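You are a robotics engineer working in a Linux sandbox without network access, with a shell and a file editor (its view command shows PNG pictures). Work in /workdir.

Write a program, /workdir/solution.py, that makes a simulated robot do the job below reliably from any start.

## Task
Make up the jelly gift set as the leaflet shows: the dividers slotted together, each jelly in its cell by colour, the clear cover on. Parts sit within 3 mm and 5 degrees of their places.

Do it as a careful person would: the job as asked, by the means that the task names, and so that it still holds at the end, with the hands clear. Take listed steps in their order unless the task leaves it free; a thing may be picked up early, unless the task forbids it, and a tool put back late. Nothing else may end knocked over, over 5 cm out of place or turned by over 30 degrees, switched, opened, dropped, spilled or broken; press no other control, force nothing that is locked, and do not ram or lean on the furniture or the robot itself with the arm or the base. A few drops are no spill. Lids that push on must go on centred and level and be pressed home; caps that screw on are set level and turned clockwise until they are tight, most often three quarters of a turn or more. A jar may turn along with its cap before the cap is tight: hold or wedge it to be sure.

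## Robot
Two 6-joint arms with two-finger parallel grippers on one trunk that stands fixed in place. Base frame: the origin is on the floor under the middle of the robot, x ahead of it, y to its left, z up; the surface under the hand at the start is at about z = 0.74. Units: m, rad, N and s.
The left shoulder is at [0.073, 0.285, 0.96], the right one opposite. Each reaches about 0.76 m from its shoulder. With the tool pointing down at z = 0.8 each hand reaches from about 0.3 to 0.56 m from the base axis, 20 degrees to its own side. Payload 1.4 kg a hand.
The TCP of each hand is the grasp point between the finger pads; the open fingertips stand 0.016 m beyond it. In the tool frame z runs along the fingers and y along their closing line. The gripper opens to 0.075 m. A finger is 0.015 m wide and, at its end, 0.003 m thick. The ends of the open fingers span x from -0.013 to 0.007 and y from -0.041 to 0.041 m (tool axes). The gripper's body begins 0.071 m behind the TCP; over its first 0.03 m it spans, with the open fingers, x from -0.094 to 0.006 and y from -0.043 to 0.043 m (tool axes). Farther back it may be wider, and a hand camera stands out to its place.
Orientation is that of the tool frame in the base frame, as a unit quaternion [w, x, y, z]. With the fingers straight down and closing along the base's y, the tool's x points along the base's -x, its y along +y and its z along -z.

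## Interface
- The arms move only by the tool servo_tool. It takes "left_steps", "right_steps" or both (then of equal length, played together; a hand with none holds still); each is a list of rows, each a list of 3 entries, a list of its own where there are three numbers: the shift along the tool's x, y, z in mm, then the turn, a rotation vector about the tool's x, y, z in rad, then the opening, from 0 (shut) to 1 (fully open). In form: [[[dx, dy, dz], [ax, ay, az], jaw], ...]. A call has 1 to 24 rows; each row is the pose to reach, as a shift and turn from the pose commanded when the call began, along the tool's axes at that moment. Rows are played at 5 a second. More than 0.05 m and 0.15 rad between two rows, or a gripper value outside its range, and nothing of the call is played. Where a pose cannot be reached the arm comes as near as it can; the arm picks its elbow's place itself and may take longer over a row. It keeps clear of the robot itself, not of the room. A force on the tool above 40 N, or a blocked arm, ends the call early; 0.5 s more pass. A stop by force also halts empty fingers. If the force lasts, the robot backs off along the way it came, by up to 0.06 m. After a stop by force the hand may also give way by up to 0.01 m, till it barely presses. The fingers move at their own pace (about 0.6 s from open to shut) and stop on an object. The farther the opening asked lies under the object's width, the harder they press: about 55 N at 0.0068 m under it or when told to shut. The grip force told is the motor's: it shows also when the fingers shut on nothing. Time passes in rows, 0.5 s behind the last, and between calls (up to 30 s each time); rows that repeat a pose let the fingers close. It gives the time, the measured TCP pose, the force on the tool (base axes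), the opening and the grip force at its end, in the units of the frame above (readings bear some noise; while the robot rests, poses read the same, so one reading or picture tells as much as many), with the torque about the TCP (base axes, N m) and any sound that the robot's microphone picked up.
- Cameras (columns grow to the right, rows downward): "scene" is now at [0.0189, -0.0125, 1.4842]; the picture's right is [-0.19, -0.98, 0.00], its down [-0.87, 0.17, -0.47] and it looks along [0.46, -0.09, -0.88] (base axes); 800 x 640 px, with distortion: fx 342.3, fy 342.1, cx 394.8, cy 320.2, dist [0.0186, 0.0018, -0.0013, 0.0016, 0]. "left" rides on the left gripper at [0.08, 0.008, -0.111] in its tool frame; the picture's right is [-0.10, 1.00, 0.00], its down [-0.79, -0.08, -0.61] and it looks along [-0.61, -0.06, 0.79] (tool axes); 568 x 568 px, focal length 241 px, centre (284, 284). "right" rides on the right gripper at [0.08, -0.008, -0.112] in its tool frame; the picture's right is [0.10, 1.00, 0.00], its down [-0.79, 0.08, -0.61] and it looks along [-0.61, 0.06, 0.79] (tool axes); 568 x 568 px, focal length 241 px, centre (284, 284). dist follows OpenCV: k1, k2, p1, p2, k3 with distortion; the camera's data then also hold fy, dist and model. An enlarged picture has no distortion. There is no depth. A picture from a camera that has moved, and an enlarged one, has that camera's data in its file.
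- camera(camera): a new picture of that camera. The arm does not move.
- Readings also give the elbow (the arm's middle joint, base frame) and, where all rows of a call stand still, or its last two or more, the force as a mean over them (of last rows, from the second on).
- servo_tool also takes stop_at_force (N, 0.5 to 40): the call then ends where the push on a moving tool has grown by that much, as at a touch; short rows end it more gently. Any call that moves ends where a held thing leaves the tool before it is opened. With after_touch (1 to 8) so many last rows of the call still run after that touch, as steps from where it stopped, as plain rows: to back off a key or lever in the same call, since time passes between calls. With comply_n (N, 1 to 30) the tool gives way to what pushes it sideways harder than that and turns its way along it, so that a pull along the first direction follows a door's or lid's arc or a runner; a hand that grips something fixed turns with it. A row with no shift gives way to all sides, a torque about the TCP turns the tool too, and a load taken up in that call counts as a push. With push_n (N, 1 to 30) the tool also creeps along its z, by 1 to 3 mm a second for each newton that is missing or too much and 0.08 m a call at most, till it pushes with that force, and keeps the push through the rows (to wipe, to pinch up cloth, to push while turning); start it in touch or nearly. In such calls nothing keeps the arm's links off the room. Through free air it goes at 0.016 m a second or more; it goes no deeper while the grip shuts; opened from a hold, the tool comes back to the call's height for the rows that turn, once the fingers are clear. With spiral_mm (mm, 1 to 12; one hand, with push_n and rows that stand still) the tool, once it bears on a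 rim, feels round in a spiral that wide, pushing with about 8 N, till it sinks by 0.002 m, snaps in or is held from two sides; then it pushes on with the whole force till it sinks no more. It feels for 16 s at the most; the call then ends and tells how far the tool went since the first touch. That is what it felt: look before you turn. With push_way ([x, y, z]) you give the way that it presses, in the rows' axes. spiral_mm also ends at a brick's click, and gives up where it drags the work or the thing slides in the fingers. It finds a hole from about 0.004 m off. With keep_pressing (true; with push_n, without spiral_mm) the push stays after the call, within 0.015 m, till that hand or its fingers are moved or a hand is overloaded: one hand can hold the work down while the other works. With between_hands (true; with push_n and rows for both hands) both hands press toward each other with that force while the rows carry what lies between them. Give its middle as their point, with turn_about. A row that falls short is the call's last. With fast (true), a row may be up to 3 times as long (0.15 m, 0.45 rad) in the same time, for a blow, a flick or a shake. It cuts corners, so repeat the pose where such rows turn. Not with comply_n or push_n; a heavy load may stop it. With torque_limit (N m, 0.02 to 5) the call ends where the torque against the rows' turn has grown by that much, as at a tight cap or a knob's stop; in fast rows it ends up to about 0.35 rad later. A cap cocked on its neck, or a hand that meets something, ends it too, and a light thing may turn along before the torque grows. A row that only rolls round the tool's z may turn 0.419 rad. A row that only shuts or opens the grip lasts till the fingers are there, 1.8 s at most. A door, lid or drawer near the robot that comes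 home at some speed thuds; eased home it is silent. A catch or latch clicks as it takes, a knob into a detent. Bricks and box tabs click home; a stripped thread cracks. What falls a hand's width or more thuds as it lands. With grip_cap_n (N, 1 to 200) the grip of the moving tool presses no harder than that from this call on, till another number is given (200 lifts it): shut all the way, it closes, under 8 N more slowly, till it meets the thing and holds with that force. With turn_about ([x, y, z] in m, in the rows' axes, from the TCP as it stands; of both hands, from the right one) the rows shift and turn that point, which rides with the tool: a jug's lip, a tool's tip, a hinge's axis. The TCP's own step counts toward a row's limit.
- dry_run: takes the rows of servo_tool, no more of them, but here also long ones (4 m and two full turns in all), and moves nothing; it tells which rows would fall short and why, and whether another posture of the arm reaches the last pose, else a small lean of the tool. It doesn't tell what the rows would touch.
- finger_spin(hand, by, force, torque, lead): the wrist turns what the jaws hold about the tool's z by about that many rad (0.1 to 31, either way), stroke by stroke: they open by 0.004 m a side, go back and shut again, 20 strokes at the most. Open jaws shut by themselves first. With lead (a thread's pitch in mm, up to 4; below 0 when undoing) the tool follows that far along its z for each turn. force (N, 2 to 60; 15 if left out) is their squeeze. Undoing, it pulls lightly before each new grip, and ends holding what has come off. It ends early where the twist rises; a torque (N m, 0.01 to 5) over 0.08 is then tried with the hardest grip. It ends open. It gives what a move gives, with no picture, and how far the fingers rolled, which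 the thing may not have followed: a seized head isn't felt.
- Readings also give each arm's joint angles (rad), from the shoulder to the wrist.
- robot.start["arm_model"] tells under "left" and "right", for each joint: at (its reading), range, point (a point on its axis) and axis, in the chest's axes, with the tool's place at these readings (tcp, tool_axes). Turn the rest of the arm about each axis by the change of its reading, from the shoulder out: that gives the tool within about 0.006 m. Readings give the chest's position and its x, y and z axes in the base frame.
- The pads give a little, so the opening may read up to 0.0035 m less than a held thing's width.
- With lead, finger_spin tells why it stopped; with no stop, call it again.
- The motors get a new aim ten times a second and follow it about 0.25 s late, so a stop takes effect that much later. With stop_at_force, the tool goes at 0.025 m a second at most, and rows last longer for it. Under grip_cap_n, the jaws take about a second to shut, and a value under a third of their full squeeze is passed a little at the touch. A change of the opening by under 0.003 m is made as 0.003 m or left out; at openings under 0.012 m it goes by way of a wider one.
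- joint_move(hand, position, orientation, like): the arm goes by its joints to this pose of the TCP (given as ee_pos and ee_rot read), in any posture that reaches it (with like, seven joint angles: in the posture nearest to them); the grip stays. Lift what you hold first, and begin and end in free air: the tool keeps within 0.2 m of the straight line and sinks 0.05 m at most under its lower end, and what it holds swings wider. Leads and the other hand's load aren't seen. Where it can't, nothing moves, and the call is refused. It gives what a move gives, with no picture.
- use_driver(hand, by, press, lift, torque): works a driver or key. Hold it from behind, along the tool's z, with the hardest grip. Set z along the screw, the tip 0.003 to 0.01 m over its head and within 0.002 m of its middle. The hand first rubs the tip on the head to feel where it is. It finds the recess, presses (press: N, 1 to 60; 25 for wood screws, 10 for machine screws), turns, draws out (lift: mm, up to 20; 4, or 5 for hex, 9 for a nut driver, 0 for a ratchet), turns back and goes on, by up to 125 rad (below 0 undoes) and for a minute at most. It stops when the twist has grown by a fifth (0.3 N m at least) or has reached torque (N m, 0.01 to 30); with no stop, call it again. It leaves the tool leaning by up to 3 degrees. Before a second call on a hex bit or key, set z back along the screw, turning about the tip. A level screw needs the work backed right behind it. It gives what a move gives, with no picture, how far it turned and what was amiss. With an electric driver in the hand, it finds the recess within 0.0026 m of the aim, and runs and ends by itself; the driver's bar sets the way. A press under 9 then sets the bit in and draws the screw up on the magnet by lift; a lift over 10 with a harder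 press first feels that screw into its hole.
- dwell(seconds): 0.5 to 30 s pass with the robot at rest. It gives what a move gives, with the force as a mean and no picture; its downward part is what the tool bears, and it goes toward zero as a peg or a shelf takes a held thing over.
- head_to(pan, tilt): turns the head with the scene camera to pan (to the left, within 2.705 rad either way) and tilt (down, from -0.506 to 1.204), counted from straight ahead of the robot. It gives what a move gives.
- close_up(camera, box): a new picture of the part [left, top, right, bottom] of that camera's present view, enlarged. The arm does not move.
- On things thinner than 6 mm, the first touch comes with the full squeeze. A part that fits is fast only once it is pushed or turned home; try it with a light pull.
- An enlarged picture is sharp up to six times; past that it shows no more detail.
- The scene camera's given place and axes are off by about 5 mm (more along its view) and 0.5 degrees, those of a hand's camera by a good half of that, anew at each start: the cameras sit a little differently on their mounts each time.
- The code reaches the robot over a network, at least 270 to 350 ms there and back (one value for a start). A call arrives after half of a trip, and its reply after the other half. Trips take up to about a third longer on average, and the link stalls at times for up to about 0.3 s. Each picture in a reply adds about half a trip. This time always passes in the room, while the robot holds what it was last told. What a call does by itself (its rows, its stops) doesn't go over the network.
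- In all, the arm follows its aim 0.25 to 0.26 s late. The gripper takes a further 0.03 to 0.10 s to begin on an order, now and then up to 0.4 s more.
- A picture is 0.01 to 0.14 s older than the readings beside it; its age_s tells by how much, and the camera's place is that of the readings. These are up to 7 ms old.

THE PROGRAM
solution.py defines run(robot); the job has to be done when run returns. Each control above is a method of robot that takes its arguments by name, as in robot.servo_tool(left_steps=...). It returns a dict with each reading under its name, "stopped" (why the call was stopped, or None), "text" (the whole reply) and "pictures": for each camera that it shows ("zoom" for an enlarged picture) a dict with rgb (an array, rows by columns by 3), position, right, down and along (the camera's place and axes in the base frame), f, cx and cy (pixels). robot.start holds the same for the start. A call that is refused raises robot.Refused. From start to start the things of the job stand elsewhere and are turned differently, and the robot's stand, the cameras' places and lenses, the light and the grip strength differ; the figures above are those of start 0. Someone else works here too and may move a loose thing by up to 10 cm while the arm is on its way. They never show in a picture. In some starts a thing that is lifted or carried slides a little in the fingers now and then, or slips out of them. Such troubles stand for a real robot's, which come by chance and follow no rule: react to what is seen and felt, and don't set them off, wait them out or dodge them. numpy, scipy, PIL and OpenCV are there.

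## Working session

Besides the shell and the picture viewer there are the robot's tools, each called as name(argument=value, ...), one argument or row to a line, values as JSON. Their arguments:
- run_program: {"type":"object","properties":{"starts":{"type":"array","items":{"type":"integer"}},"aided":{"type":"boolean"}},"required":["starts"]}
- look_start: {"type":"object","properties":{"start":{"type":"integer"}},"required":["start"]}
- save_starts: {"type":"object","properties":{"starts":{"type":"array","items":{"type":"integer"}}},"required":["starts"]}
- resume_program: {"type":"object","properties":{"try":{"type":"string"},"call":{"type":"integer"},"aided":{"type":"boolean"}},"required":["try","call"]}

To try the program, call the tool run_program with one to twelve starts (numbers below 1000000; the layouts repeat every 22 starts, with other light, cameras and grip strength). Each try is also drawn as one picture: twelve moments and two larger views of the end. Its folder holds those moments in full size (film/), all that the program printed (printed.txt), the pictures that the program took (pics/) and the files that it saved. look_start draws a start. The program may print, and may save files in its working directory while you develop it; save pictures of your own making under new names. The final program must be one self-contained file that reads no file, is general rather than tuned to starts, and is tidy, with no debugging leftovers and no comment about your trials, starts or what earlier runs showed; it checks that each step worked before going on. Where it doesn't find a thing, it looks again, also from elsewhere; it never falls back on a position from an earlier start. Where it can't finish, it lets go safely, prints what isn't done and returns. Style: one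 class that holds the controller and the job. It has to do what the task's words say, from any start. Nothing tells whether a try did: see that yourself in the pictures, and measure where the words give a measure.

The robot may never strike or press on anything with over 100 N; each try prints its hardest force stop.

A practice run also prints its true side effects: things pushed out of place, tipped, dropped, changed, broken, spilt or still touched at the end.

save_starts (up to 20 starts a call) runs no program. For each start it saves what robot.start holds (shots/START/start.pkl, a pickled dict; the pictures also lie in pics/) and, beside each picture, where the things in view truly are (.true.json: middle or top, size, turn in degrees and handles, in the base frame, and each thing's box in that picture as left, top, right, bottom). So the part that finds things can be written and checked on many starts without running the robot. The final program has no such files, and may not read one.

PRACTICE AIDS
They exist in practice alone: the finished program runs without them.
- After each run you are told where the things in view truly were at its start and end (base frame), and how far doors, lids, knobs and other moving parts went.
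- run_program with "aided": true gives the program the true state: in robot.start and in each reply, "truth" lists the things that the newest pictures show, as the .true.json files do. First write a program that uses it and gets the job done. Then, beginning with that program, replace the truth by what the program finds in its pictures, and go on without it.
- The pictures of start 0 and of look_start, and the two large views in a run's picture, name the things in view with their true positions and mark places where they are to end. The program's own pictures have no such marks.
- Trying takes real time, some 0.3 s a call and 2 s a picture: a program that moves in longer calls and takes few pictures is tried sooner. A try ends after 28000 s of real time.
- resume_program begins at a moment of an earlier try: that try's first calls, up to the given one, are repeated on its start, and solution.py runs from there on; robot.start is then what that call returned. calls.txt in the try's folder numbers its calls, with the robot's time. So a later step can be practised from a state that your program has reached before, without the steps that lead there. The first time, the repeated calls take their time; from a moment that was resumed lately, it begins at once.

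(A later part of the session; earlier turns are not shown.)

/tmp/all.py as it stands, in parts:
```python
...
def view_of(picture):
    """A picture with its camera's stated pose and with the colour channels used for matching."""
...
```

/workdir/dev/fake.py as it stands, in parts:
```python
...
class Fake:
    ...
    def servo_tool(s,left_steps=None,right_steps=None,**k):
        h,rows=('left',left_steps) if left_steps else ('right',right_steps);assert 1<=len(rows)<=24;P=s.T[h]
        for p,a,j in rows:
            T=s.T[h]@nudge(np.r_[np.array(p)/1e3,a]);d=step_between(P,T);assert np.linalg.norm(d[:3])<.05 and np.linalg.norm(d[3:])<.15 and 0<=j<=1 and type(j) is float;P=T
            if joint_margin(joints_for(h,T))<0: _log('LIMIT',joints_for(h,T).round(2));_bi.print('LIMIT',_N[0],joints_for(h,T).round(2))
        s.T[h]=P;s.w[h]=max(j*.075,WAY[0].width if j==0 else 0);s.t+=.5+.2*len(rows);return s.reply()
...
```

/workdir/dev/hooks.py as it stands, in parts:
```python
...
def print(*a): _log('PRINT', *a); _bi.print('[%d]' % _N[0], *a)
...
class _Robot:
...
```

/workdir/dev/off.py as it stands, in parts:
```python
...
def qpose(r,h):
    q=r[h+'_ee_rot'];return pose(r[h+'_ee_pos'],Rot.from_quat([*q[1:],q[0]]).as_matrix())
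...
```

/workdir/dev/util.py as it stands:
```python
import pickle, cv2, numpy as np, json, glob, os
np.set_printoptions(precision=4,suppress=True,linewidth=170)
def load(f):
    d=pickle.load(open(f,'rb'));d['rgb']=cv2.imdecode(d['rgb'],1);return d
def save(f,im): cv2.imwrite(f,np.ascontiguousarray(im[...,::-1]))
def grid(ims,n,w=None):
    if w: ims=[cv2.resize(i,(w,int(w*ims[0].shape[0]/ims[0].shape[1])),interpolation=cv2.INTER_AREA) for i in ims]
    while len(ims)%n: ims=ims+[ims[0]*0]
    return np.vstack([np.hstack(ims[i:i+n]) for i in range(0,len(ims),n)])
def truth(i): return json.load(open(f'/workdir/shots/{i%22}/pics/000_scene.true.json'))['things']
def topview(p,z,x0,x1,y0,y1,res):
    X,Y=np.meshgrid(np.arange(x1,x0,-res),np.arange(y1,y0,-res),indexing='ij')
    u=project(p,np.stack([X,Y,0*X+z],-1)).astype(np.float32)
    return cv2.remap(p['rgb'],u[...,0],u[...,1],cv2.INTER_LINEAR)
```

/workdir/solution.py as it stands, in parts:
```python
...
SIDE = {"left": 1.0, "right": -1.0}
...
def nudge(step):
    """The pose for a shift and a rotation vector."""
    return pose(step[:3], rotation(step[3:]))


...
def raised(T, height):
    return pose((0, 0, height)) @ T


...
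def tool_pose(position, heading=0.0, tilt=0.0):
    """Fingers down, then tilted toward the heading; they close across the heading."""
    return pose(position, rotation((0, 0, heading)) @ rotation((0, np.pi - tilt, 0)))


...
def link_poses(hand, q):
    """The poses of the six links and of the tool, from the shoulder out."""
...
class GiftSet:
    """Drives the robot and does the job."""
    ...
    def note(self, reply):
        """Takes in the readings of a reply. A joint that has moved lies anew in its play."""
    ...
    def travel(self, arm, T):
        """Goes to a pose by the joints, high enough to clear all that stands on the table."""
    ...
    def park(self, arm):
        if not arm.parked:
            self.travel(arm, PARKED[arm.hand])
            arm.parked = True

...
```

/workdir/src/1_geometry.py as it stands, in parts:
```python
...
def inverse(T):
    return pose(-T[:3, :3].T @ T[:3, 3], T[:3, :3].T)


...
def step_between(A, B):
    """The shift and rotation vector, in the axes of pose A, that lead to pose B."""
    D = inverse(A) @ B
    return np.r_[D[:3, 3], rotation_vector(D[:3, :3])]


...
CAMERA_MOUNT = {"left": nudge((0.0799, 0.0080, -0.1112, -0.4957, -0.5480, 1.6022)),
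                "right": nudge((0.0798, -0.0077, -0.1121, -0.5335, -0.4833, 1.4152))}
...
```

```bash
cd /workdir && cat > dev/r1.py <<'E'
exec(open('dev/off.py').read())
R=pickle.load(open(sys.argv[1]+'/rec.pkl','rb'));prev=None
for n in range(int(sys.argv[2]),int(sys.argv[3])):
    name,kw,r=R[n]
    if name=='servo_tool':
        h='left' if 'left_steps' in kw else 'right';row=kw[h+'_steps'][-1];T=qpose(r,h);d=step_between(prev,T) if prev is not None else np.zeros(6)
        print(n,'t%.1f'%r['time'],len(kw[h+'_steps']),'cmd',np.round(row[0],1),np.degrees(row[1]).round(2),'got',(d[:3]*1e3).round(1),np.degrees(d[3:]).round(2),'q',np.delete(r[h+'_joint angles'],2));prev0=prev;prev=T
    elif name=='camera':
        h=kw['camera'];p=dict(r['pictures'][h],rgb=np.zeros((9,9,3)));T=view_of(p).stated@inverse(CAMERA_MOUNT[h]);d=step_between(prev,T) if prev is not None else np.zeros(6)
        print('      pic drift',(d[:3]*1e3).round(1),np.degrees(d[3:]).round(2),p['age_s']);prev=T
E
python3 dev/r1.py runs/012_start0 24 64
```

```text
24 t57.4 20 cmd [ -15.  -184.6   16.3] [ -7.07   0.13 -16.76] got [0. 0. 0.] [0. 0. 0.] q [ 0.45   1.091  0.817  1.03   1.18  -1.136]
      pic drift [-0.5 -0.5  0.1] [ 0.06 -0.13  0.12] 0.035
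27 t59.6 1 cmd [0.2 1.5 1.7] [ 0.01 -0.28 -0.5 ] got [2.8 4.1 3.3] [-0.11 -0.3  -0.77] q [ 0.45   1.066  0.883  0.986  1.173 -1.148]
      pic drift [ 0.  -0.4  1. ] [-0.02 -0.05  0.12] 0.026
29 t61.3 1 cmd [-2.7 -2.5 -2.9] [0.21 0.06 0.15] got [-4.4 -3.7 -4.9] [ 0.34 -0.1  -0.19] q [ 0.452  1.082  0.831  1.016  1.175 -1.147]
      pic drift [-0.6 -0.8  0.2] [ 0.04 -0.05 -0.05] 0.043
31 t62.9 1 cmd [1.9 2.5 2. ] [-0.24  0.21  0.38] got [1.9 3.8 1.7] [-0.45  0.39  0.47] q [ 0.454  1.079  0.846  1.012  1.176 -1.14 ]
      pic drift [-0.7 -0.8 -0.1] [ 0.11 -0.17 -0.06] 0.04
33 t64.6 2 cmd [ 1.9 -0.1  5.1] [ 0.07 -0.05 -0.14] got [2.9 1.  4.4] [-0.05  0.08 -0.04] q [ 0.454  1.08   0.864  0.993  1.176 -1.14 ]
      pic drift [-0.5 -0.4  0.1] [ 0.04 -0.05  0.06] 0.039
35 t66.4 1 cmd [-0.3 -0.5  0.8] [ 0.04 -0.04 -0.14] got [ 0.1 -1.   1.9] [ 0.12  0.05 -0.1 ] q [ 0.454  1.089  0.853  0.991  1.176 -1.14 ]
      pic drift [0.9 0.4 1.3] [-0.17 -0.03  0.1 ] 0.05
37 t68.1 1 cmd [-1.8 -0.  -3. ] [ 0.15 -0.1  -0.18] got [-2.   1.1 -3.7] [ 0.17 -0.06 -0.51] q [ 0.454  1.075  0.869  0.988  1.175 -1.147]
      pic drift [-1.3 -2.3 -1.4] [ 0.2  -0.19 -0.04] 0.048
39 t69.7 1 cmd [1.5 1.2 2.5] [-0.24  0.17  0.38] got [2.  1.4 2.1] [-0.27  0.37  0.48] q [ 0.454  1.084  0.855  0.997  1.178 -1.14 ]
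      pic drift [-0.  -0.6  0.5] [ 0.04 -0.11  0.05] 0.042
41 t72.6 7 cmd [13.   1.4 28.6] [-0.02 -0.08 -0.14] got [13.   2.4 28.9] [-0.04  0.11 -0.05] q [ 0.457  1.119  0.916  0.901  1.178 -1.138]
42 t73.8 1 cmd [0. 0. 0.] [0. 0. 0.] got [-0.  -0.1 -0.3] [0. 0. 0.] q [ 0.456  1.119  0.916  0.901  1.178 -1.138]
43 t75.2 3 cmd [-16.8  -1.3 -36.3] [0.01 0.01 0.  ] got [-15.7  -0.4 -33.6] [-0.16 -0.01  0.04] q [ 0.457  1.075  0.85   1.012  1.178 -1.138]
      pic drift [-0.6 -0.6 -0. ] [ 0.03 -0.05  0.03] 0.027
45 t81.0 15 cmd [-50.2 213.6  12.6] [ 5.87  9.31 17.59] got [-48.  214.1  12.7] [ 5.72  9.14 17.19] q [ 0.867  0.504  1.845  0.529  1.461 -0.433]
      pic drift [-0.9 -0.2  0.3] [ 0.   -0.03  0.3 ] 0.021
47 t83.9 3 cmd [ 9.1  1.1 38.2] [0.13 0.19 0.08] got [ 8.3  1.2 36.2] [-0.05 -0.03  0.04] q [ 0.871  0.59   1.881  0.403  1.461 -0.424]
      pic drift [-0.3 -0.4  0.1] [ 0.08 -0.06  0.06] 0.028
49 t85.5 1 cmd [1.2 0.3 1.8] [0.11 0.29 0.03] got [1.8 1.1 1.5] [ 0.37  0.57 -0.22] q [ 0.876  0.595  1.881  0.403  1.471 -0.424]
50 t86.7 1 cmd [0. 0. 0.] [0. 0. 0.] got [-0.1  0.   0.1] [-0.05 -0.07  0.26] q [ 0.874  0.595  1.883  0.401  1.471 -0.419]
51 t88.1 3 cmd [-10.9  -1.1 -38.5] [ 0.01 -0.01  0.  ] got [-11.1  -1.1 -37. ] [-0.07  0.09  0.01] q [ 0.874  0.515  1.829  0.536  1.47  -0.417]
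52 t91.7 14 cmd [  -1.5 -169.2    8. ] [ -4.41   0.11 -18.04] got [  -2.3 -170.     5.3] [ -3.76   0.15 -17.94] q [ 0.559  0.904  1.157  0.918  1.356 -1.052]
      pic drift [-0.3 -0.8 -0.1] [-0.01 -0.06  0.1 ] 0.033
55 t94.2 1 cmd [-1.7  2.3  1.2] [-0.82 -0.29 -0.32] got [-0.9  2.7  1.7] [-1.11 -0.07 -0.52] q [ 0.559  0.915  1.14   0.939  1.344 -1.063]
      pic drift [ 0.1 -0.1  0.7] [-0.13 -0.04  0.05] 0.041
57 t95.8 1 cmd [-1.  -0.4 -1.4] [ 0.38 -0.23  0.12] got [-0.   0.5 -0.6] [ 0.06 -0.21 -0.04] q [ 0.559  0.913  1.145  0.935  1.339 -1.063]
      pic drift [-0.5 -0.4 -0.1] [-0.02 -0.1   0.09] 0.045
59 t97.6 2 cmd [ 1.  -0.7  3.6] [0.36 0.03 0.11] got [-0.2 -0.3  1.7] [ 0.81 -0.29  0.21] q [ 0.559  0.904  1.166  0.908  1.339 -1.054]
      pic drift [-0.6 -0.4 -0.1] [-0.06 -0.1  -0.03] 0.027
61 t99.2 1 cmd [1.8 0.5 2.6] [-0.49  0.46 -0.06] got [2.2 1.  3.9] [-0.29  0.58 -0.01] q [ 0.56   0.915  1.162  0.909  1.346 -1.056]
      pic drift [-0.4 -0.7 -0.1] [ 0.02 -0.08  0.02] 0.021
63 t102.1 7 cmd [ 8.4  1.  29. ] [-0.23 -0.05 -0.08] got [ 9.7  1.5 28.3] [-0.52  0.06 -0.12] q [ 0.557  0.962  1.199  0.834  1.34  -1.063]
```

```bash
cd /workdir && cat > dev/x1.py <<'E'
def run(robot):
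    job=GiftSet(_Robot(robot));arm=job.arms['right'];job.park(job.arms['left']);rng=np.random.default_rng(1);out=[]
    for name,T in (('far',tool_pose((.52,-.04,.87),1.55,.5)),('mid',tool_pose((.5,-.2,.86),.3,.35)),('tilt',tool_pose((.68,-.15,.87),.3,.85))):
        job.travel(arm,T);job.note(job.robot.dwell(seconds=2));C=arm.read
        def send(Ts):
            nonlocal C
            rows=[[(1e3*step_between(C,P)[:3]).tolist(),step_between(C,P)[3:].tolist(),1.] for P in Ts];C=Ts[-1]
            job.note(job.robot.servo_tool(right_steps=rows))
        C0=C
        for k in range(60):
            mode=k%6;G=C0@nudge(np.r_[rng.normal(size=3)*.001,rng.normal(size=3)*.003]);A=C
            if mode==0: send([G])
            if mode==1: send([G]*5)
            if mode==2: send([A@nudge(step_between(A,G)*s) for s in(.25,.5,.75,1)])
            if mode==3: send([raised(G,.006),raised(G,.006),raised(G,.003),G])
            if mode==4: send([raised(G,.02),raised(G,.02),raised(G,.015),raised(G,.01),raised(G,.005),G])
            if mode==5: send([G]*12)
            e=[(arm.read-G)[:3,3]]
            for j in range(3): job.note(job.robot.dwell(seconds=.5));e.append((arm.read-G)[:3,3])
            out.append((name,mode,np.array(e),arm.force))
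    _pickle.dump(out,open('out.pkl','wb'))
E
cat src/*.py dev/hooks.py dev/x1.py > solution.py; cat > dev/r2.py <<'E'
exec(open('dev/off.py').read())
for run in sorted(glob.glob('runs/012*')):
    R=pickle.load(open(run+'/rec.pkl','rb'));D={h:[] for h in SIDE};last=R[0][2]
    for name,kw,r in R[1:]:
        if name=='servo_tool': last=r
        if name=='camera':
            h=kw['camera'];C=view_of(dict(r['pictures'][h],rgb=np.zeros((9,9,3)))).stated@inverse(CAMERA_MOUNT[h]);F=link_poses(h,np.delete(last[h+'_joint angles'],2))[-1]
            D[h].append(np.r_[step_between(qpose(last,h),C),step_between(F,C),step_between(F,qpose(last,h))]*1e3)
    for h in SIDE: print(run,h,len(D[h]),np.median(D[h],0).round(1),'\n     sd',(1.5*np.median(abs(D[h]-np.median(D[h],0)),0)).round(1))
E
python3 dev/r2.py
```

```text
runs/012_start0 left 13 [ 0.6  0.2 -0.  -0.6  0.6 -1.1  0.6  0.2  0.  -0.3  0.4 -0.9  0.  -0.1 -0.1  0.9 -0.6 -0.3] 
     sd [0.3 0.4 0.2 1.  1.  0.9 0.6 0.3 0.3 0.8 0.9 1.1 0.4 0.2 0.4 1.5 1.3 1.7]
runs/012_start0 right 23 [-0.5 -0.4  0.1  0.  -0.9  0.5 -0.2 -0.4  0.2 -0.2 -1.1  0.6  0.1 -0.   0.  -0.5 -0.1 -0. ] 
     sd [0.2 0.3 0.3 1.1 0.7 1.2 0.3 0.4 0.6 1.1 0.8 0.8 0.4 0.3 0.3 0.9 1.4 1. ]
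runs/012_start13 left 15 [ 0.1  0.   0.2 -0.6  0.8  0.4  0.2 -0.   0.1 -0.5  0.7  0.1 -0.1  0.1 -0.  -0.5 -0.4 -0.3] 
     sd [0.5 0.3 0.2 1.  0.7 0.8 0.4 0.4 0.4 1.1 0.8 1.3 0.2 0.2 0.2 1.2 0.6 0.9]
runs/012_start13 right 55 [-0.1 -0.6  0.1  0.  -0.2  1.1 -0.1 -0.6  0.1  0.1 -0.2  1.2 -0.  -0.  -0.  -0.1  0.   0. ] 
     sd [0.3 0.3 0.4 0.9 1.1 0.8 0.5 0.3 0.5 0.8 1.1 0.9 0.4 0.4 0.4 1.1 1.1 1. ]
```

run_program(
  starts=[0,3],
  aided=true,
)

```text
start 0: the program ran to its end; ended at 1052 s after 727 calls; force stops 0; side effects: none; picture: runs/013_start0/film.png
truly, at the start (base frame, m): wooden gift tray middle [0.501, -0.044, 0.757], turned -88.0 degrees; long divider middle [0.313, -0.007, 0.762], turned -106.0 degrees; long divider middle [0.348, -0.017, 0.762], turned -106.0 degrees; short divider middle [0.287, 0.224, 0.762], turned -93.0 degrees; short divider middle [0.323, 0.223, 0.762], turned -93.0 degrees; short divider middle [0.359, 0.221, 0.762], turned -93.0 degrees; orange jelly middle [0.293, -0.324, 0.762], turned -162.0 degrees; purple jelly middle [0.354, -0.224, 0.762], turned -70.0 degrees; green jelly middle [0.572, -0.208, 0.762], turned -87.0 degrees; pink jelly middle [0.337, -0.397, 0.762], turned -96.0 degrees; yellow jelly middle [0.642, -0.363, 0.762], turned -149.0 degrees; red jelly middle [0.65, -0.15, 0.762], turned -72.0 degrees; red jelly middle [0.454, -0.479, 0.762], turned -89.0 degrees; yellow jelly middle [0.482, -0.409, 0.762], turned -88.0 degrees; pink jelly middle [0.468, -0.26, 0.762], turned -85.0 degrees; green jelly middle [0.355, -0.467, 0.762], turned 99.0 degrees
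truly, at the end (base frame, m): wooden gift tray middle [0.501, -0.044, 0.757], turned -88.0 degrees; long divider middle [0.313, -0.007, 0.762], turned -106.0 degrees; long divider middle [0.348, -0.017, 0.762], turned -106.0 degrees; short divider middle [0.287, 0.224, 0.762], turned -93.0 degrees; short divider middle [0.323, 0.223, 0.762], turned -93.0 degrees; short divider middle [0.359, 0.221, 0.762], turned -93.0 degrees; orange jelly middle [0.293, -0.324, 0.762], turned -162.0 degrees; purple jelly middle [0.354, -0.224, 0.762], turned -70.0 degrees; green jelly middle [0.572, -0.208, 0.762], turned -87.0 degrees; pink jelly middle [0.337, -0.397, 0.762], turned -96.0 degrees; yellow jelly middle [0.642, -0.363, 0.762], turned -149.0 degrees; red jelly middle [0.65, -0.15, 0.762], turned -72.0 degrees; red jelly middle [0.454, -0.479, 0.762], turned -89.0 degrees; yellow jelly middle [0.482, -0.409, 0.762], turned -88.0 degrees; pink jelly middle [0.468, -0.26, 0.762], turned -85.0 degrees; green jelly middle [0.355, -0.467, 0.762], turned 99.0 degrees

start 3: the program ran to its end; ended at 1145 s after 727 calls; force stops 0; side effects: none; picture: runs/013_start3/film.png
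truly, at the start (base frame, m): wooden gift tray middle [0.537, 0.004, 0.757], turned -90.0 degrees; long divider middle [0.371, -0.047, 0.762], turned -86.0 degrees; long divider middle [0.407, -0.045, 0.762], turned -86.0 degrees; short divider middle [0.356, 0.231, 0.762], turned -95.0 degrees; short divider middle [0.392, 0.228, 0.762], turned -95.0 degrees; short divider middle [0.428, 0.224, 0.762], turned -95.0 degrees; orange jelly middle [0.37, -0.27, 0.762], turned -56.0 degrees; purple jelly middle [0.41, -0.195, 0.762], turned -90.0 degrees; green jelly middle [0.588, -0.182, 0.762], turned 4.0 degrees; pink jelly middle [0.401, -0.351, 0.762], turned 117.0 degrees; yellow jelly middle [0.559, -0.387, 0.762], turned -93.0 degrees; red jelly middle [0.652, -0.255, 0.762], turned -44.0 degrees; red jelly middle [0.474, -0.459, 0.762], turned 174.0 degrees; yellow jelly middle [0.479, -0.341, 0.762], turned -113.0 degrees; pink jelly middle [0.498, -0.183, 0.762], turned -8.0 degrees; green jelly middle [0.382, -0.44, 0.762], turned -65.0 degrees
truly, at the end (base frame, m): wooden gift tray middle [0.537, 0.004, 0.757], turned -90.0 degrees; long divider middle [0.371, -0.047, 0.762], turned -86.0 degrees; long divider middle [0.407, -0.045, 0.762], turned -86.0 degrees; short divider middle [0.356, 0.231, 0.762], turned -95.0 degrees; short divider middle [0.392, 0.228, 0.762], turned -95.0 degrees; short divider middle [0.428, 0.224, 0.762], turned -95.0 degrees; orange jelly middle [0.37, -0.27, 0.762], turned -56.0 degrees; purple jelly middle [0.41, -0.195, 0.762], turned -90.0 degrees; green jelly middle [0.588, -0.182, 0.762], turned 4.0 degrees; pink jelly middle [0.401, -0.351, 0.762], turned 117.0 degrees; yellow jelly middle [0.559, -0.387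, 0.762], turned -93.0 degrees; red jelly middle [0.652, -0.255, 0.762], turned -44.0 degrees; red jelly middle [0.474, -0.459, 0.762], turned 174.0 degrees; yellow jelly middle [0.479, -0.341, 0.762], turned -113.0 degrees; pink jelly middle [0.498, -0.183, 0.762], turned -8.0 degrees; green jelly middle [0.382, -0.44, 0.762], turned -65.0 degrees
```

```bash
cd /workdir; cat > dev/r3.py <<'E'
import pickle,numpy as np,sys
np.set_printoptions(precision=1,suppress=True,linewidth=170)
for run in sys.argv[1:]:
    O=pickle.load(open(run+'/out.pkl','rb'))
    for name in('far','mid','tilt'):
        A=np.array([o[2] for o in O if o[0]==name])*1e3;M=np.array([o[1] for o in O if o[0]==name]);b=np.median(A.reshape(-1,3),0)
        print(run,name,'bias',b,'trend',np.median(A[-15:].reshape(-1,3),0)-np.median(A[:15].reshape(-1,3),0))
        for m in sorted(set(M)):
            E=A[M==m]-b;print('  mode',m,'mean0',E[:,0].mean(0),'rms by time',np.sqrt((E**2).sum(2).mean(0)),'max',np.linalg.norm(E,axis=2).max(0),'change',np.sqrt((np.diff(E,axis=1)**2).sum(2).mean(0)))
E
python3 dev/r3.py runs/013_start0 runs/013_start3
```

```text
runs/013_start0 far bias [-1.3  0.2 -1.6] trend [ 0.1 -0.6  0.4]
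  mode 0 mean0 [ 0.1 -0.  -0.1] rms by time [1.3 1.3 1.3 1.3] max [2.2 2.2 2.2 2.2] change [0.5 0.  0.1]
  mode 1 mean0 [0.1 0.1 0.2] rms by time [1.4 1.4 1.4 1.4] max [2.2 2.2 2.2 2.2] change [0.1 0.1 0.1]
  mode 2 mean0 [0.3 0.1 0.1] rms by time [1.2 1.  0.9 0.9] max [2.  1.5 1.5 1.4] change [0.5 0.1 0.1]
  mode 3 mean0 [-0.2 -0.2  0.1] rms by time [1. 1. 1. 1.] max [1.6 1.5 1.4 1.4] change [0.1 0.1 0.1]
  mode 4 mean0 [-0.1 -0.2  0. ] rms by time [1.  1.2 1.2 1.2] max [1.8 1.8 1.8 1.8] change [0.6 0.1 0.1]
  mode 5 mean0 [ 0.1 -0.  -0.1] rms by time [1.2 1.2 1.2 1.2] max [1.9 1.9 1.9 1.8] change [0.1 0.1 0.1]
runs/013_start0 mid bias [ 0.  -0.5  0.2] trend [-0.   0.   0.4]
  mode 0 mean0 [ 0.1  0.  -0.7] rms by time [1.2 1.2 1.2 1.1] max [1.6 1.8 1.8 1.8] change [0.5 0.1 0.1]
  mode 1 mean0 [ 0.2  0.  -0.1] rms by time [1. 1. 1. 1.] max [1.8 1.8 1.7 1.7] change [0.1 0.1 0.1]
  mode 2 mean0 [ 0.2 -0.1 -0.7] rms by time [1.3 1.3 1.3 1.2] max [2.1 2.1 2.  2. ] change [0.2 0.1 0.1]
  mode 3 mean0 [ 0.1 -0.1  0.7] rms by time [1.  0.9 0.9 0.9] max [1.5 1.4 1.4 1.3] change [0.2 0.1 0.1]
  mode 4 mean0 [-0.1  0.2  0.8] rms by time [1.1 1.1 1.  1. ] max [1.8 1.7 1.5 1.5] change [0.2 0.1 0.3]
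  mode 5 mean0 [-0.2  0.1 -0.7] rms by time [1.2 1.2 1.2 1.2] max [2.1 2.1 2.1 2.1] change [0.1 0.1 0.1]
runs/013_start0 tilt bias [0.1 2.6 0.9] trend [-0.1  0.5 -0.3]
  mode 0 mean0 [-0.1 -0.3 -0.5] rms by time [1.7 1.5 1.5 1.5] max [3.6 3.9 3.9 3.9] change [1.1 0.1 0.1]
  mode 1 mean0 [-0.2 -0.2 -1.4] rms by time [2.  2.  1.9 1.9] max [3.4 3.4 3.4 3.4] change [0.2 0.1 0.1]
  mode 2 mean0 [-0.1 -0.2 -1. ] rms by time [1.7 1.7 1.7 1.7] max [2.9 2.7 2.7 2.6] change [0.3 0.1 0.1]
  mode 3 mean0 [0.  0.  0.3] rms by time [0.9 0.8 0.8 0.8] max [1.7 1.7 1.7 1.7] change [0.4 0.1 0.1]
  mode 4 mean0 [-0.2 -0.1  0.6] rms by time [1.1 1.  0.9 0.9] max [1.6 1.2 1.2 1.1] change [0.4 0.1 0.1]
  mode 5 mean0 [ 0.   0.2 -0.3] rms by time [1.6 1.6 1.6 1.5] max [3.5 3.4 3.3 3.2] change [0.2 0.1 0.1]
runs/013_start3 far bias [-1.8  0.2 -0.6] trend [-0.3 -0.3 -0.3]
  mode 0 mean0 [ 0.4 -0.   0.5] rms by time [1.3 1.3 1.3 1.3] max [1.6 1.8 1.8 1.8] change [0.4 0.1 0.1]
  mode 1 mean0 [0.6 0.1 0.5] rms by time [1.3 1.3 1.3 1.3] max [2.2 2.2 2.2 2.2] change [0.1 0.1 0.1]
  mode 2 mean0 [ 0.1  0.2 -0. ] rms by time [1.2 1.1 1.1 1.1] max [1.6 1.7 1.7 1.7] change [0.5 0.1 0.1]
  mode 3 mean0 [-0.2 -0.  -0.1] rms by time [1.1 1.  1.  1. ] max [1.5 1.6 1.6 1.6] change [0.2 0.1 0. ]
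  mode 4 mean0 [-0.5 -0.1 -0.5] rms by time [1.1 1.1 1.1 1.1] max [1.3 1.5 1.5 1.5] change [0.2 0.  0. ]
  mode 5 mean0 [-0.1 -0.1  0. ] rms by time [1.1 1.1 1.1 1. ] max [1.6 1.6 1.6 1.5] change [0.1 0.1 0.2]
runs/013_start3 mid bias [ 0.1 -0.2  0.4] trend [-0.2  0.3  0.9]
  mode 0 mean0 [ 0.1  0.1 -0.4] rms by time [1.  0.9 0.9 0.9] max [1.4 1.3 1.3 1.3] change [0.3 0.1 0.1]
  mode 1 mean0 [-0.1  0.1 -0.3] rms by time [1.1 1.1 1.1 1.1] max [1.9 1.9 1.9 1.9] change [0.1 0.1 0. ]
  mode 2 mean0 [ 0.2 -0.  -0.4] rms by time [1.  0.9 0.9 0.9] max [1.4 1.4 1.4 1.3] change [0.2 0.1 0.2]
  mode 3 mean0 [ 0.1 -0.1  0.9] rms by time [1.1 1.  0.9 0.9] max [1.8 1.3 1.1 1.1] change [0.3 0.1 0.1]
  mode 4 mean0 [-0.  -0.1  0.9] rms by time [1.1 1.  1.  0.9] max [1.6 1.5 1.6 1.5] change [0.1 0.1 0.3]
  mode 5 mean0 [-0.2 -0.1 -0.5] rms by time [1.  0.9 1.  1. ] max [1.6 1.6 1.5 1.5] change [0.1 0.1 0.1]
runs/013_start3 tilt bias [1.2 0.9 1.5] trend [0.3 0.5 0.1]
  mode 0 mean0 [ 0.1 -0.1 -0.7] rms by time [1.6 1.6 1.6 1.6] max [2.9 3.1 3.1 3.1] change [0.4 0.1 0.1]
  mode 1 mean0 [ 0.1  0.1 -0.8] rms by time [1.9 1.8 1.8 1.8] max [2.8 2.8 2.8 2.8] change [0.1 0.  0.1]
  mode 2 mean0 [-0.2  0.1 -1.5] rms by time [2.3 2.3 2.3 2.2] max [3.4 3.4 3.3 3.3] change [0.2 0.1 0.1]
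  mode 3 mean0 [0.1 0.1 0.5] rms by time [1.  0.9 0.8 0.8] max [1.7 1.8 1.8 1.8] change [0.3 0.1 0.1]
  mode 4 mean0 [ 0.  -0.2  0.5] rms by time [1.  0.8 0.8 0.8] max [1.8 1.3 1.2 1.2] change [0.6 0.1 0.1]
  mode 5 mean0 [ 0.1 -0.  -0.8] rms by time [1.9 1.9 1.8 1.8] max [3.2 3.2 3.1 3.1] change [0.1 0.1 0.1]
```

```bash
cd /workdir && ls -la . src dev runs && cat dev/build.sh && wc -l src/*
```

```text
.:
total 108
drwxr-xr-x 10 agent agent  4096 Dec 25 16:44 .
drwxr-xr-x 22 root  root   4096 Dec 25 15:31 ..
drwxr-xr-x  2 agent agent  4096 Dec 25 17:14 dev
drwxr-xr-x  2 agent agent  4096 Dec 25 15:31 pics
drwxr-xr-x 36 agent agent  4096 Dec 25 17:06 runs
drwxr-xr-x 26 agent agent  4096 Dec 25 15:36 shots
-rw-r--r--  1 agent agent 64835 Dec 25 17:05 solution.py
drwxr-xr-x  2 agent agent  4096 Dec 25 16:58 src
drwxr-xr-x  3 agent agent  4096 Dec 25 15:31 start0
drwxr-xr-x  2 agent agent  4096 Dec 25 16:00 sv
drwxr-xr-x  2 agent agent  4096 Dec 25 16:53 v

dev:
total 22988
drwxr-xr-x  2 agent agent     4096 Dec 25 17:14 .
drwxr-xr-x 10 agent agent     4096 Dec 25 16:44 ..
-rw-r--r--  1 agent agent     3767 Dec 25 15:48 a1.py
-rw-r--r--  1 agent agent      638 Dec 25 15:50 a2.py
-rw-r--r--  1 agent agent     2743 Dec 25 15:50 a3.py
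-rw-r--r--  1 agent agent     1512 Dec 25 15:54 a4.py
-rw-r--r--  1 agent agent     1047 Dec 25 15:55 a5.py
-rw-r--r--  1 agent agent     1243 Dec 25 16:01 a6.py
-rw-r--r--  1 agent agent     4476 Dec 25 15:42 base.py
-rwxr-xr-x  1 agent agent      246 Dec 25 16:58 build.sh
-rw-r--r--  1 agent agent     3642 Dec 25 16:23 covers.pkl
-rw-r--r--  1 agent agent      782 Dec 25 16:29 d1.py
-rw-r--r--  1 agent agent      932 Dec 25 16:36 d2.py
-rw-r--r--  1 agent agent      956 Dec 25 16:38 d3.py
-rw-r--r--  1 agent agent      327 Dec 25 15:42 e1.py
-rw-r--r--  1 agent agent      821 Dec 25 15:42 e2.py
-rw-r--r--  1 agent agent     2133 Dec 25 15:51 e3.py
-rw-r--r--  1 agent agent     1602 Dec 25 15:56 e4.py
-rw-r--r--  1 agent agent     3216 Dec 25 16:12 e5.py
-rw-r--r--  1 agent agent     2087 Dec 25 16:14 e6.py
-rw-r--r--  1 agent agent     1507 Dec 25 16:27 f1.py
-rw-r--r--  1 agent agent      984 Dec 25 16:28 f2.py
-rw-r--r--  1 agent agent     2156 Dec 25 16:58 fake.py
-rw-r--r--  1 agent agent     6382 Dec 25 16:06 g1.py
-rw-r--r--  1 agent agent      674 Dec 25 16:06 g2.py
-rw-r--r--  1 agent agent      218 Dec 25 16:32 g3.py
-rw-r--r--  1 agent agent     3996 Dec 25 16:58 hooks.py
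-rw-r--r--  1 agent agent     1407 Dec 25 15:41 k0.py
-rw-r--r--  1 agent agent     3246 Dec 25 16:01 lib.py
-rw-r--r--  1 agent agent      977 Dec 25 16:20 m1.py
-rw-r--r--  1 agent agent      560 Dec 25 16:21 m2.py
-rw-r--r--  1 agent agent     1264 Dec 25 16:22 m3.py
-rw-r--r--  1 agent agent     1914 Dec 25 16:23 m4.py
-rw-r--r--  1 agent agent     2260 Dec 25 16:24 m5.py
-rw-r--r--  1 agent agent     1190 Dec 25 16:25 m6.py
-rw-r--r--  1 agent agent     2167 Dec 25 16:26 m7.py
-rw-r--r--  1 agent agent     1471 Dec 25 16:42 off.py
-rw-r--r--  1 agent agent     4011 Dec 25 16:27 off_old.py
-rw-r--r--  1 agent agent     1217 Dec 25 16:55 p1.py
-rw-r--r--  1 agent agent      853 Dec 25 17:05 r1.py
-rw-r--r--  1 agent agent      672 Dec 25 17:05 r2.py
-rw-r--r--  1 agent agent      676 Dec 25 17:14 r3.py
-rw-r--r--  1 agent agent     1090 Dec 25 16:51 s1.py
-rw-r--r--  1 agent agent      654 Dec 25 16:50 s2.py
-rw-r--r--  1 agent agent      747 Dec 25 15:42 t1.py
-rw-r--r--  1 agent agent    15438 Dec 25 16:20 traycams.pkl
-rw-r--r--  1 agent agent    11934 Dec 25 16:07 trayviews.pkl
-rw-r--r--  1 agent agent      856 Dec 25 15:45 util.py
-rw-r--r--  1 agent agent 23309191 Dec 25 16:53 worlds.pkl
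-rw-r--r--  1 agent agent     1312 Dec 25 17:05 x1.py

runs:
total 144
drwxr-xr-x 36 agent agent 4096 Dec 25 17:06 .
drwxr-xr-x 10 agent agent 4096 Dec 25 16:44 ..
drwxr-xr-x  3 agent agent 4096 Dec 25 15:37 003_start9
drwxr-xr-x  4 agent agent 4096 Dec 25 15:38 004_start9
drwxr-xr-x  4 agent agent 4096 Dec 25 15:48 005_start0
drwxr-xr-x  4 agent agent 4096 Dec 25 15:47 005_start9
drwxr-xr-x  4 agent agent 4096 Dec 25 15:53 006_start0
drwxr-xr-x  4 agent agent 4096 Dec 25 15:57 007_start0
drwxr-xr-x  4 agent agent 4096 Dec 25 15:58 007_start1
drwxr-xr-x  4 agent agent 4096 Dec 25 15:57 007_start10
drwxr-xr-x  4 agent agent 4096 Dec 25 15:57 007_start2
drwxr-xr-x  4 agent agent 4096 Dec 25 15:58 007_start3
drwxr-xr-x  4 agent agent 4096 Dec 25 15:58 007_start4
drwxr-xr-x  4 agent agent 4096 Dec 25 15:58 007_start5
drwxr-xr-x  4 agent agent 4096 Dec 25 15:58 007_start6
drwxr-xr-x  4 agent agent 4096 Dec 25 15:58 007_start7
drwxr-xr-x  4 agent agent 4096 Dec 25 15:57 007_start8
drwxr-xr-x  4 agent agent 4096 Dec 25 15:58 007_start9
drwxr-xr-x  4 agent agent 4096 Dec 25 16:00 008_start11
drwxr-xr-x  4 agent agent 4096 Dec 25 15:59 008_start12
drwxr-xr-x  4 agent agent 4096 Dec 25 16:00 008_start13
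drwxr-xr-x  4 agent agent 4096 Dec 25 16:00 008_start14
drwxr-xr-x  4 agent agent 4096 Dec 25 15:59 008_start15
drwxr-xr-x  4 agent agent 4096 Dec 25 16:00 008_start16
drwxr-xr-x  4 agent agent 4096 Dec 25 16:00 008_start17
drwxr-xr-x  4 agent agent 4096 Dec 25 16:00 008_start18
drwxr-xr-x  4 agent agent 4096 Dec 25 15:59 008_start19
drwxr-xr-x  4 agent agent 4096 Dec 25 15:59 008_start20
drwxr-xr-x  4 agent agent 4096 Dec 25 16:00 008_start21
drwxr-xr-x  4 agent agent 4096 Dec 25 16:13 009_start0
drwxr-xr-x  4 agent agent 4096 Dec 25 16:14 010_start0
drwxr-xr-x  4 agent agent 4096 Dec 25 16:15 011_start0
drwxr-xr-x  4 agent agent 4096 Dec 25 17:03 012_start0
drwxr-xr-x  4 agent agent 4096 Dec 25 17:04 012_start13
drwxr-xr-x  4 agent agent 4096 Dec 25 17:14 013_start0
drwxr-xr-x  4 agent agent 4096 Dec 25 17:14 013_start3

src:
total 88
drwxr-xr-x  2 agent agent 4096 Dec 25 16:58 .
drwxr-xr-x 10 agent agent 4096 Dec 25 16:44 ..
-rw-r--r--  1 agent agent 5550 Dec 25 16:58 1_geometry.py
-rw-r--r--  1 agent agent 6521 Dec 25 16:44 2_models.py
-rw-r--r--  1 agent agent 6849 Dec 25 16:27 3_vision.py
-rw-r--r--  1 agent agent 5360 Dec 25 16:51 4_search.py
-rw-r--r--  1 agent agent 5260 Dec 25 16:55 5_planning.py
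-rw-r--r--  1 agent agent 8888 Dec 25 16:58 6_filter.py
-rw-r--r--  1 agent agent 4101 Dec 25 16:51 7a_sensing.py
-rw-r--r--  1 agent agent 7048 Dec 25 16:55 7b_choosing.py
-rw-r--r--  1 agent agent 3988 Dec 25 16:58 8_moving.py
-rw-r--r--  1 agent agent 5962 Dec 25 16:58 9_job.py
#!/bin/bash
# build.sh [final]
cd /workdir; export LC_ALL=C
if [ "$1" = final ]; then cat src/*.py > solution.py; else cat src/*.py dev/hooks.py > solution.py; fi
python3 -c "import ast;ast.parse(open('solution.py').read())" && wc -l solution.py
  158 src/1_geometry.py
  120 src/2_models.py
  120 src/3_vision.py
   83 src/4_search.py
  100 src/5_planning.py
  176 src/6_filter.py
   71 src/7a_sensing.py
  113 src/7b_choosing.py
   78 src/8_moving.py
  129 src/9_job.py
 1148 total
```

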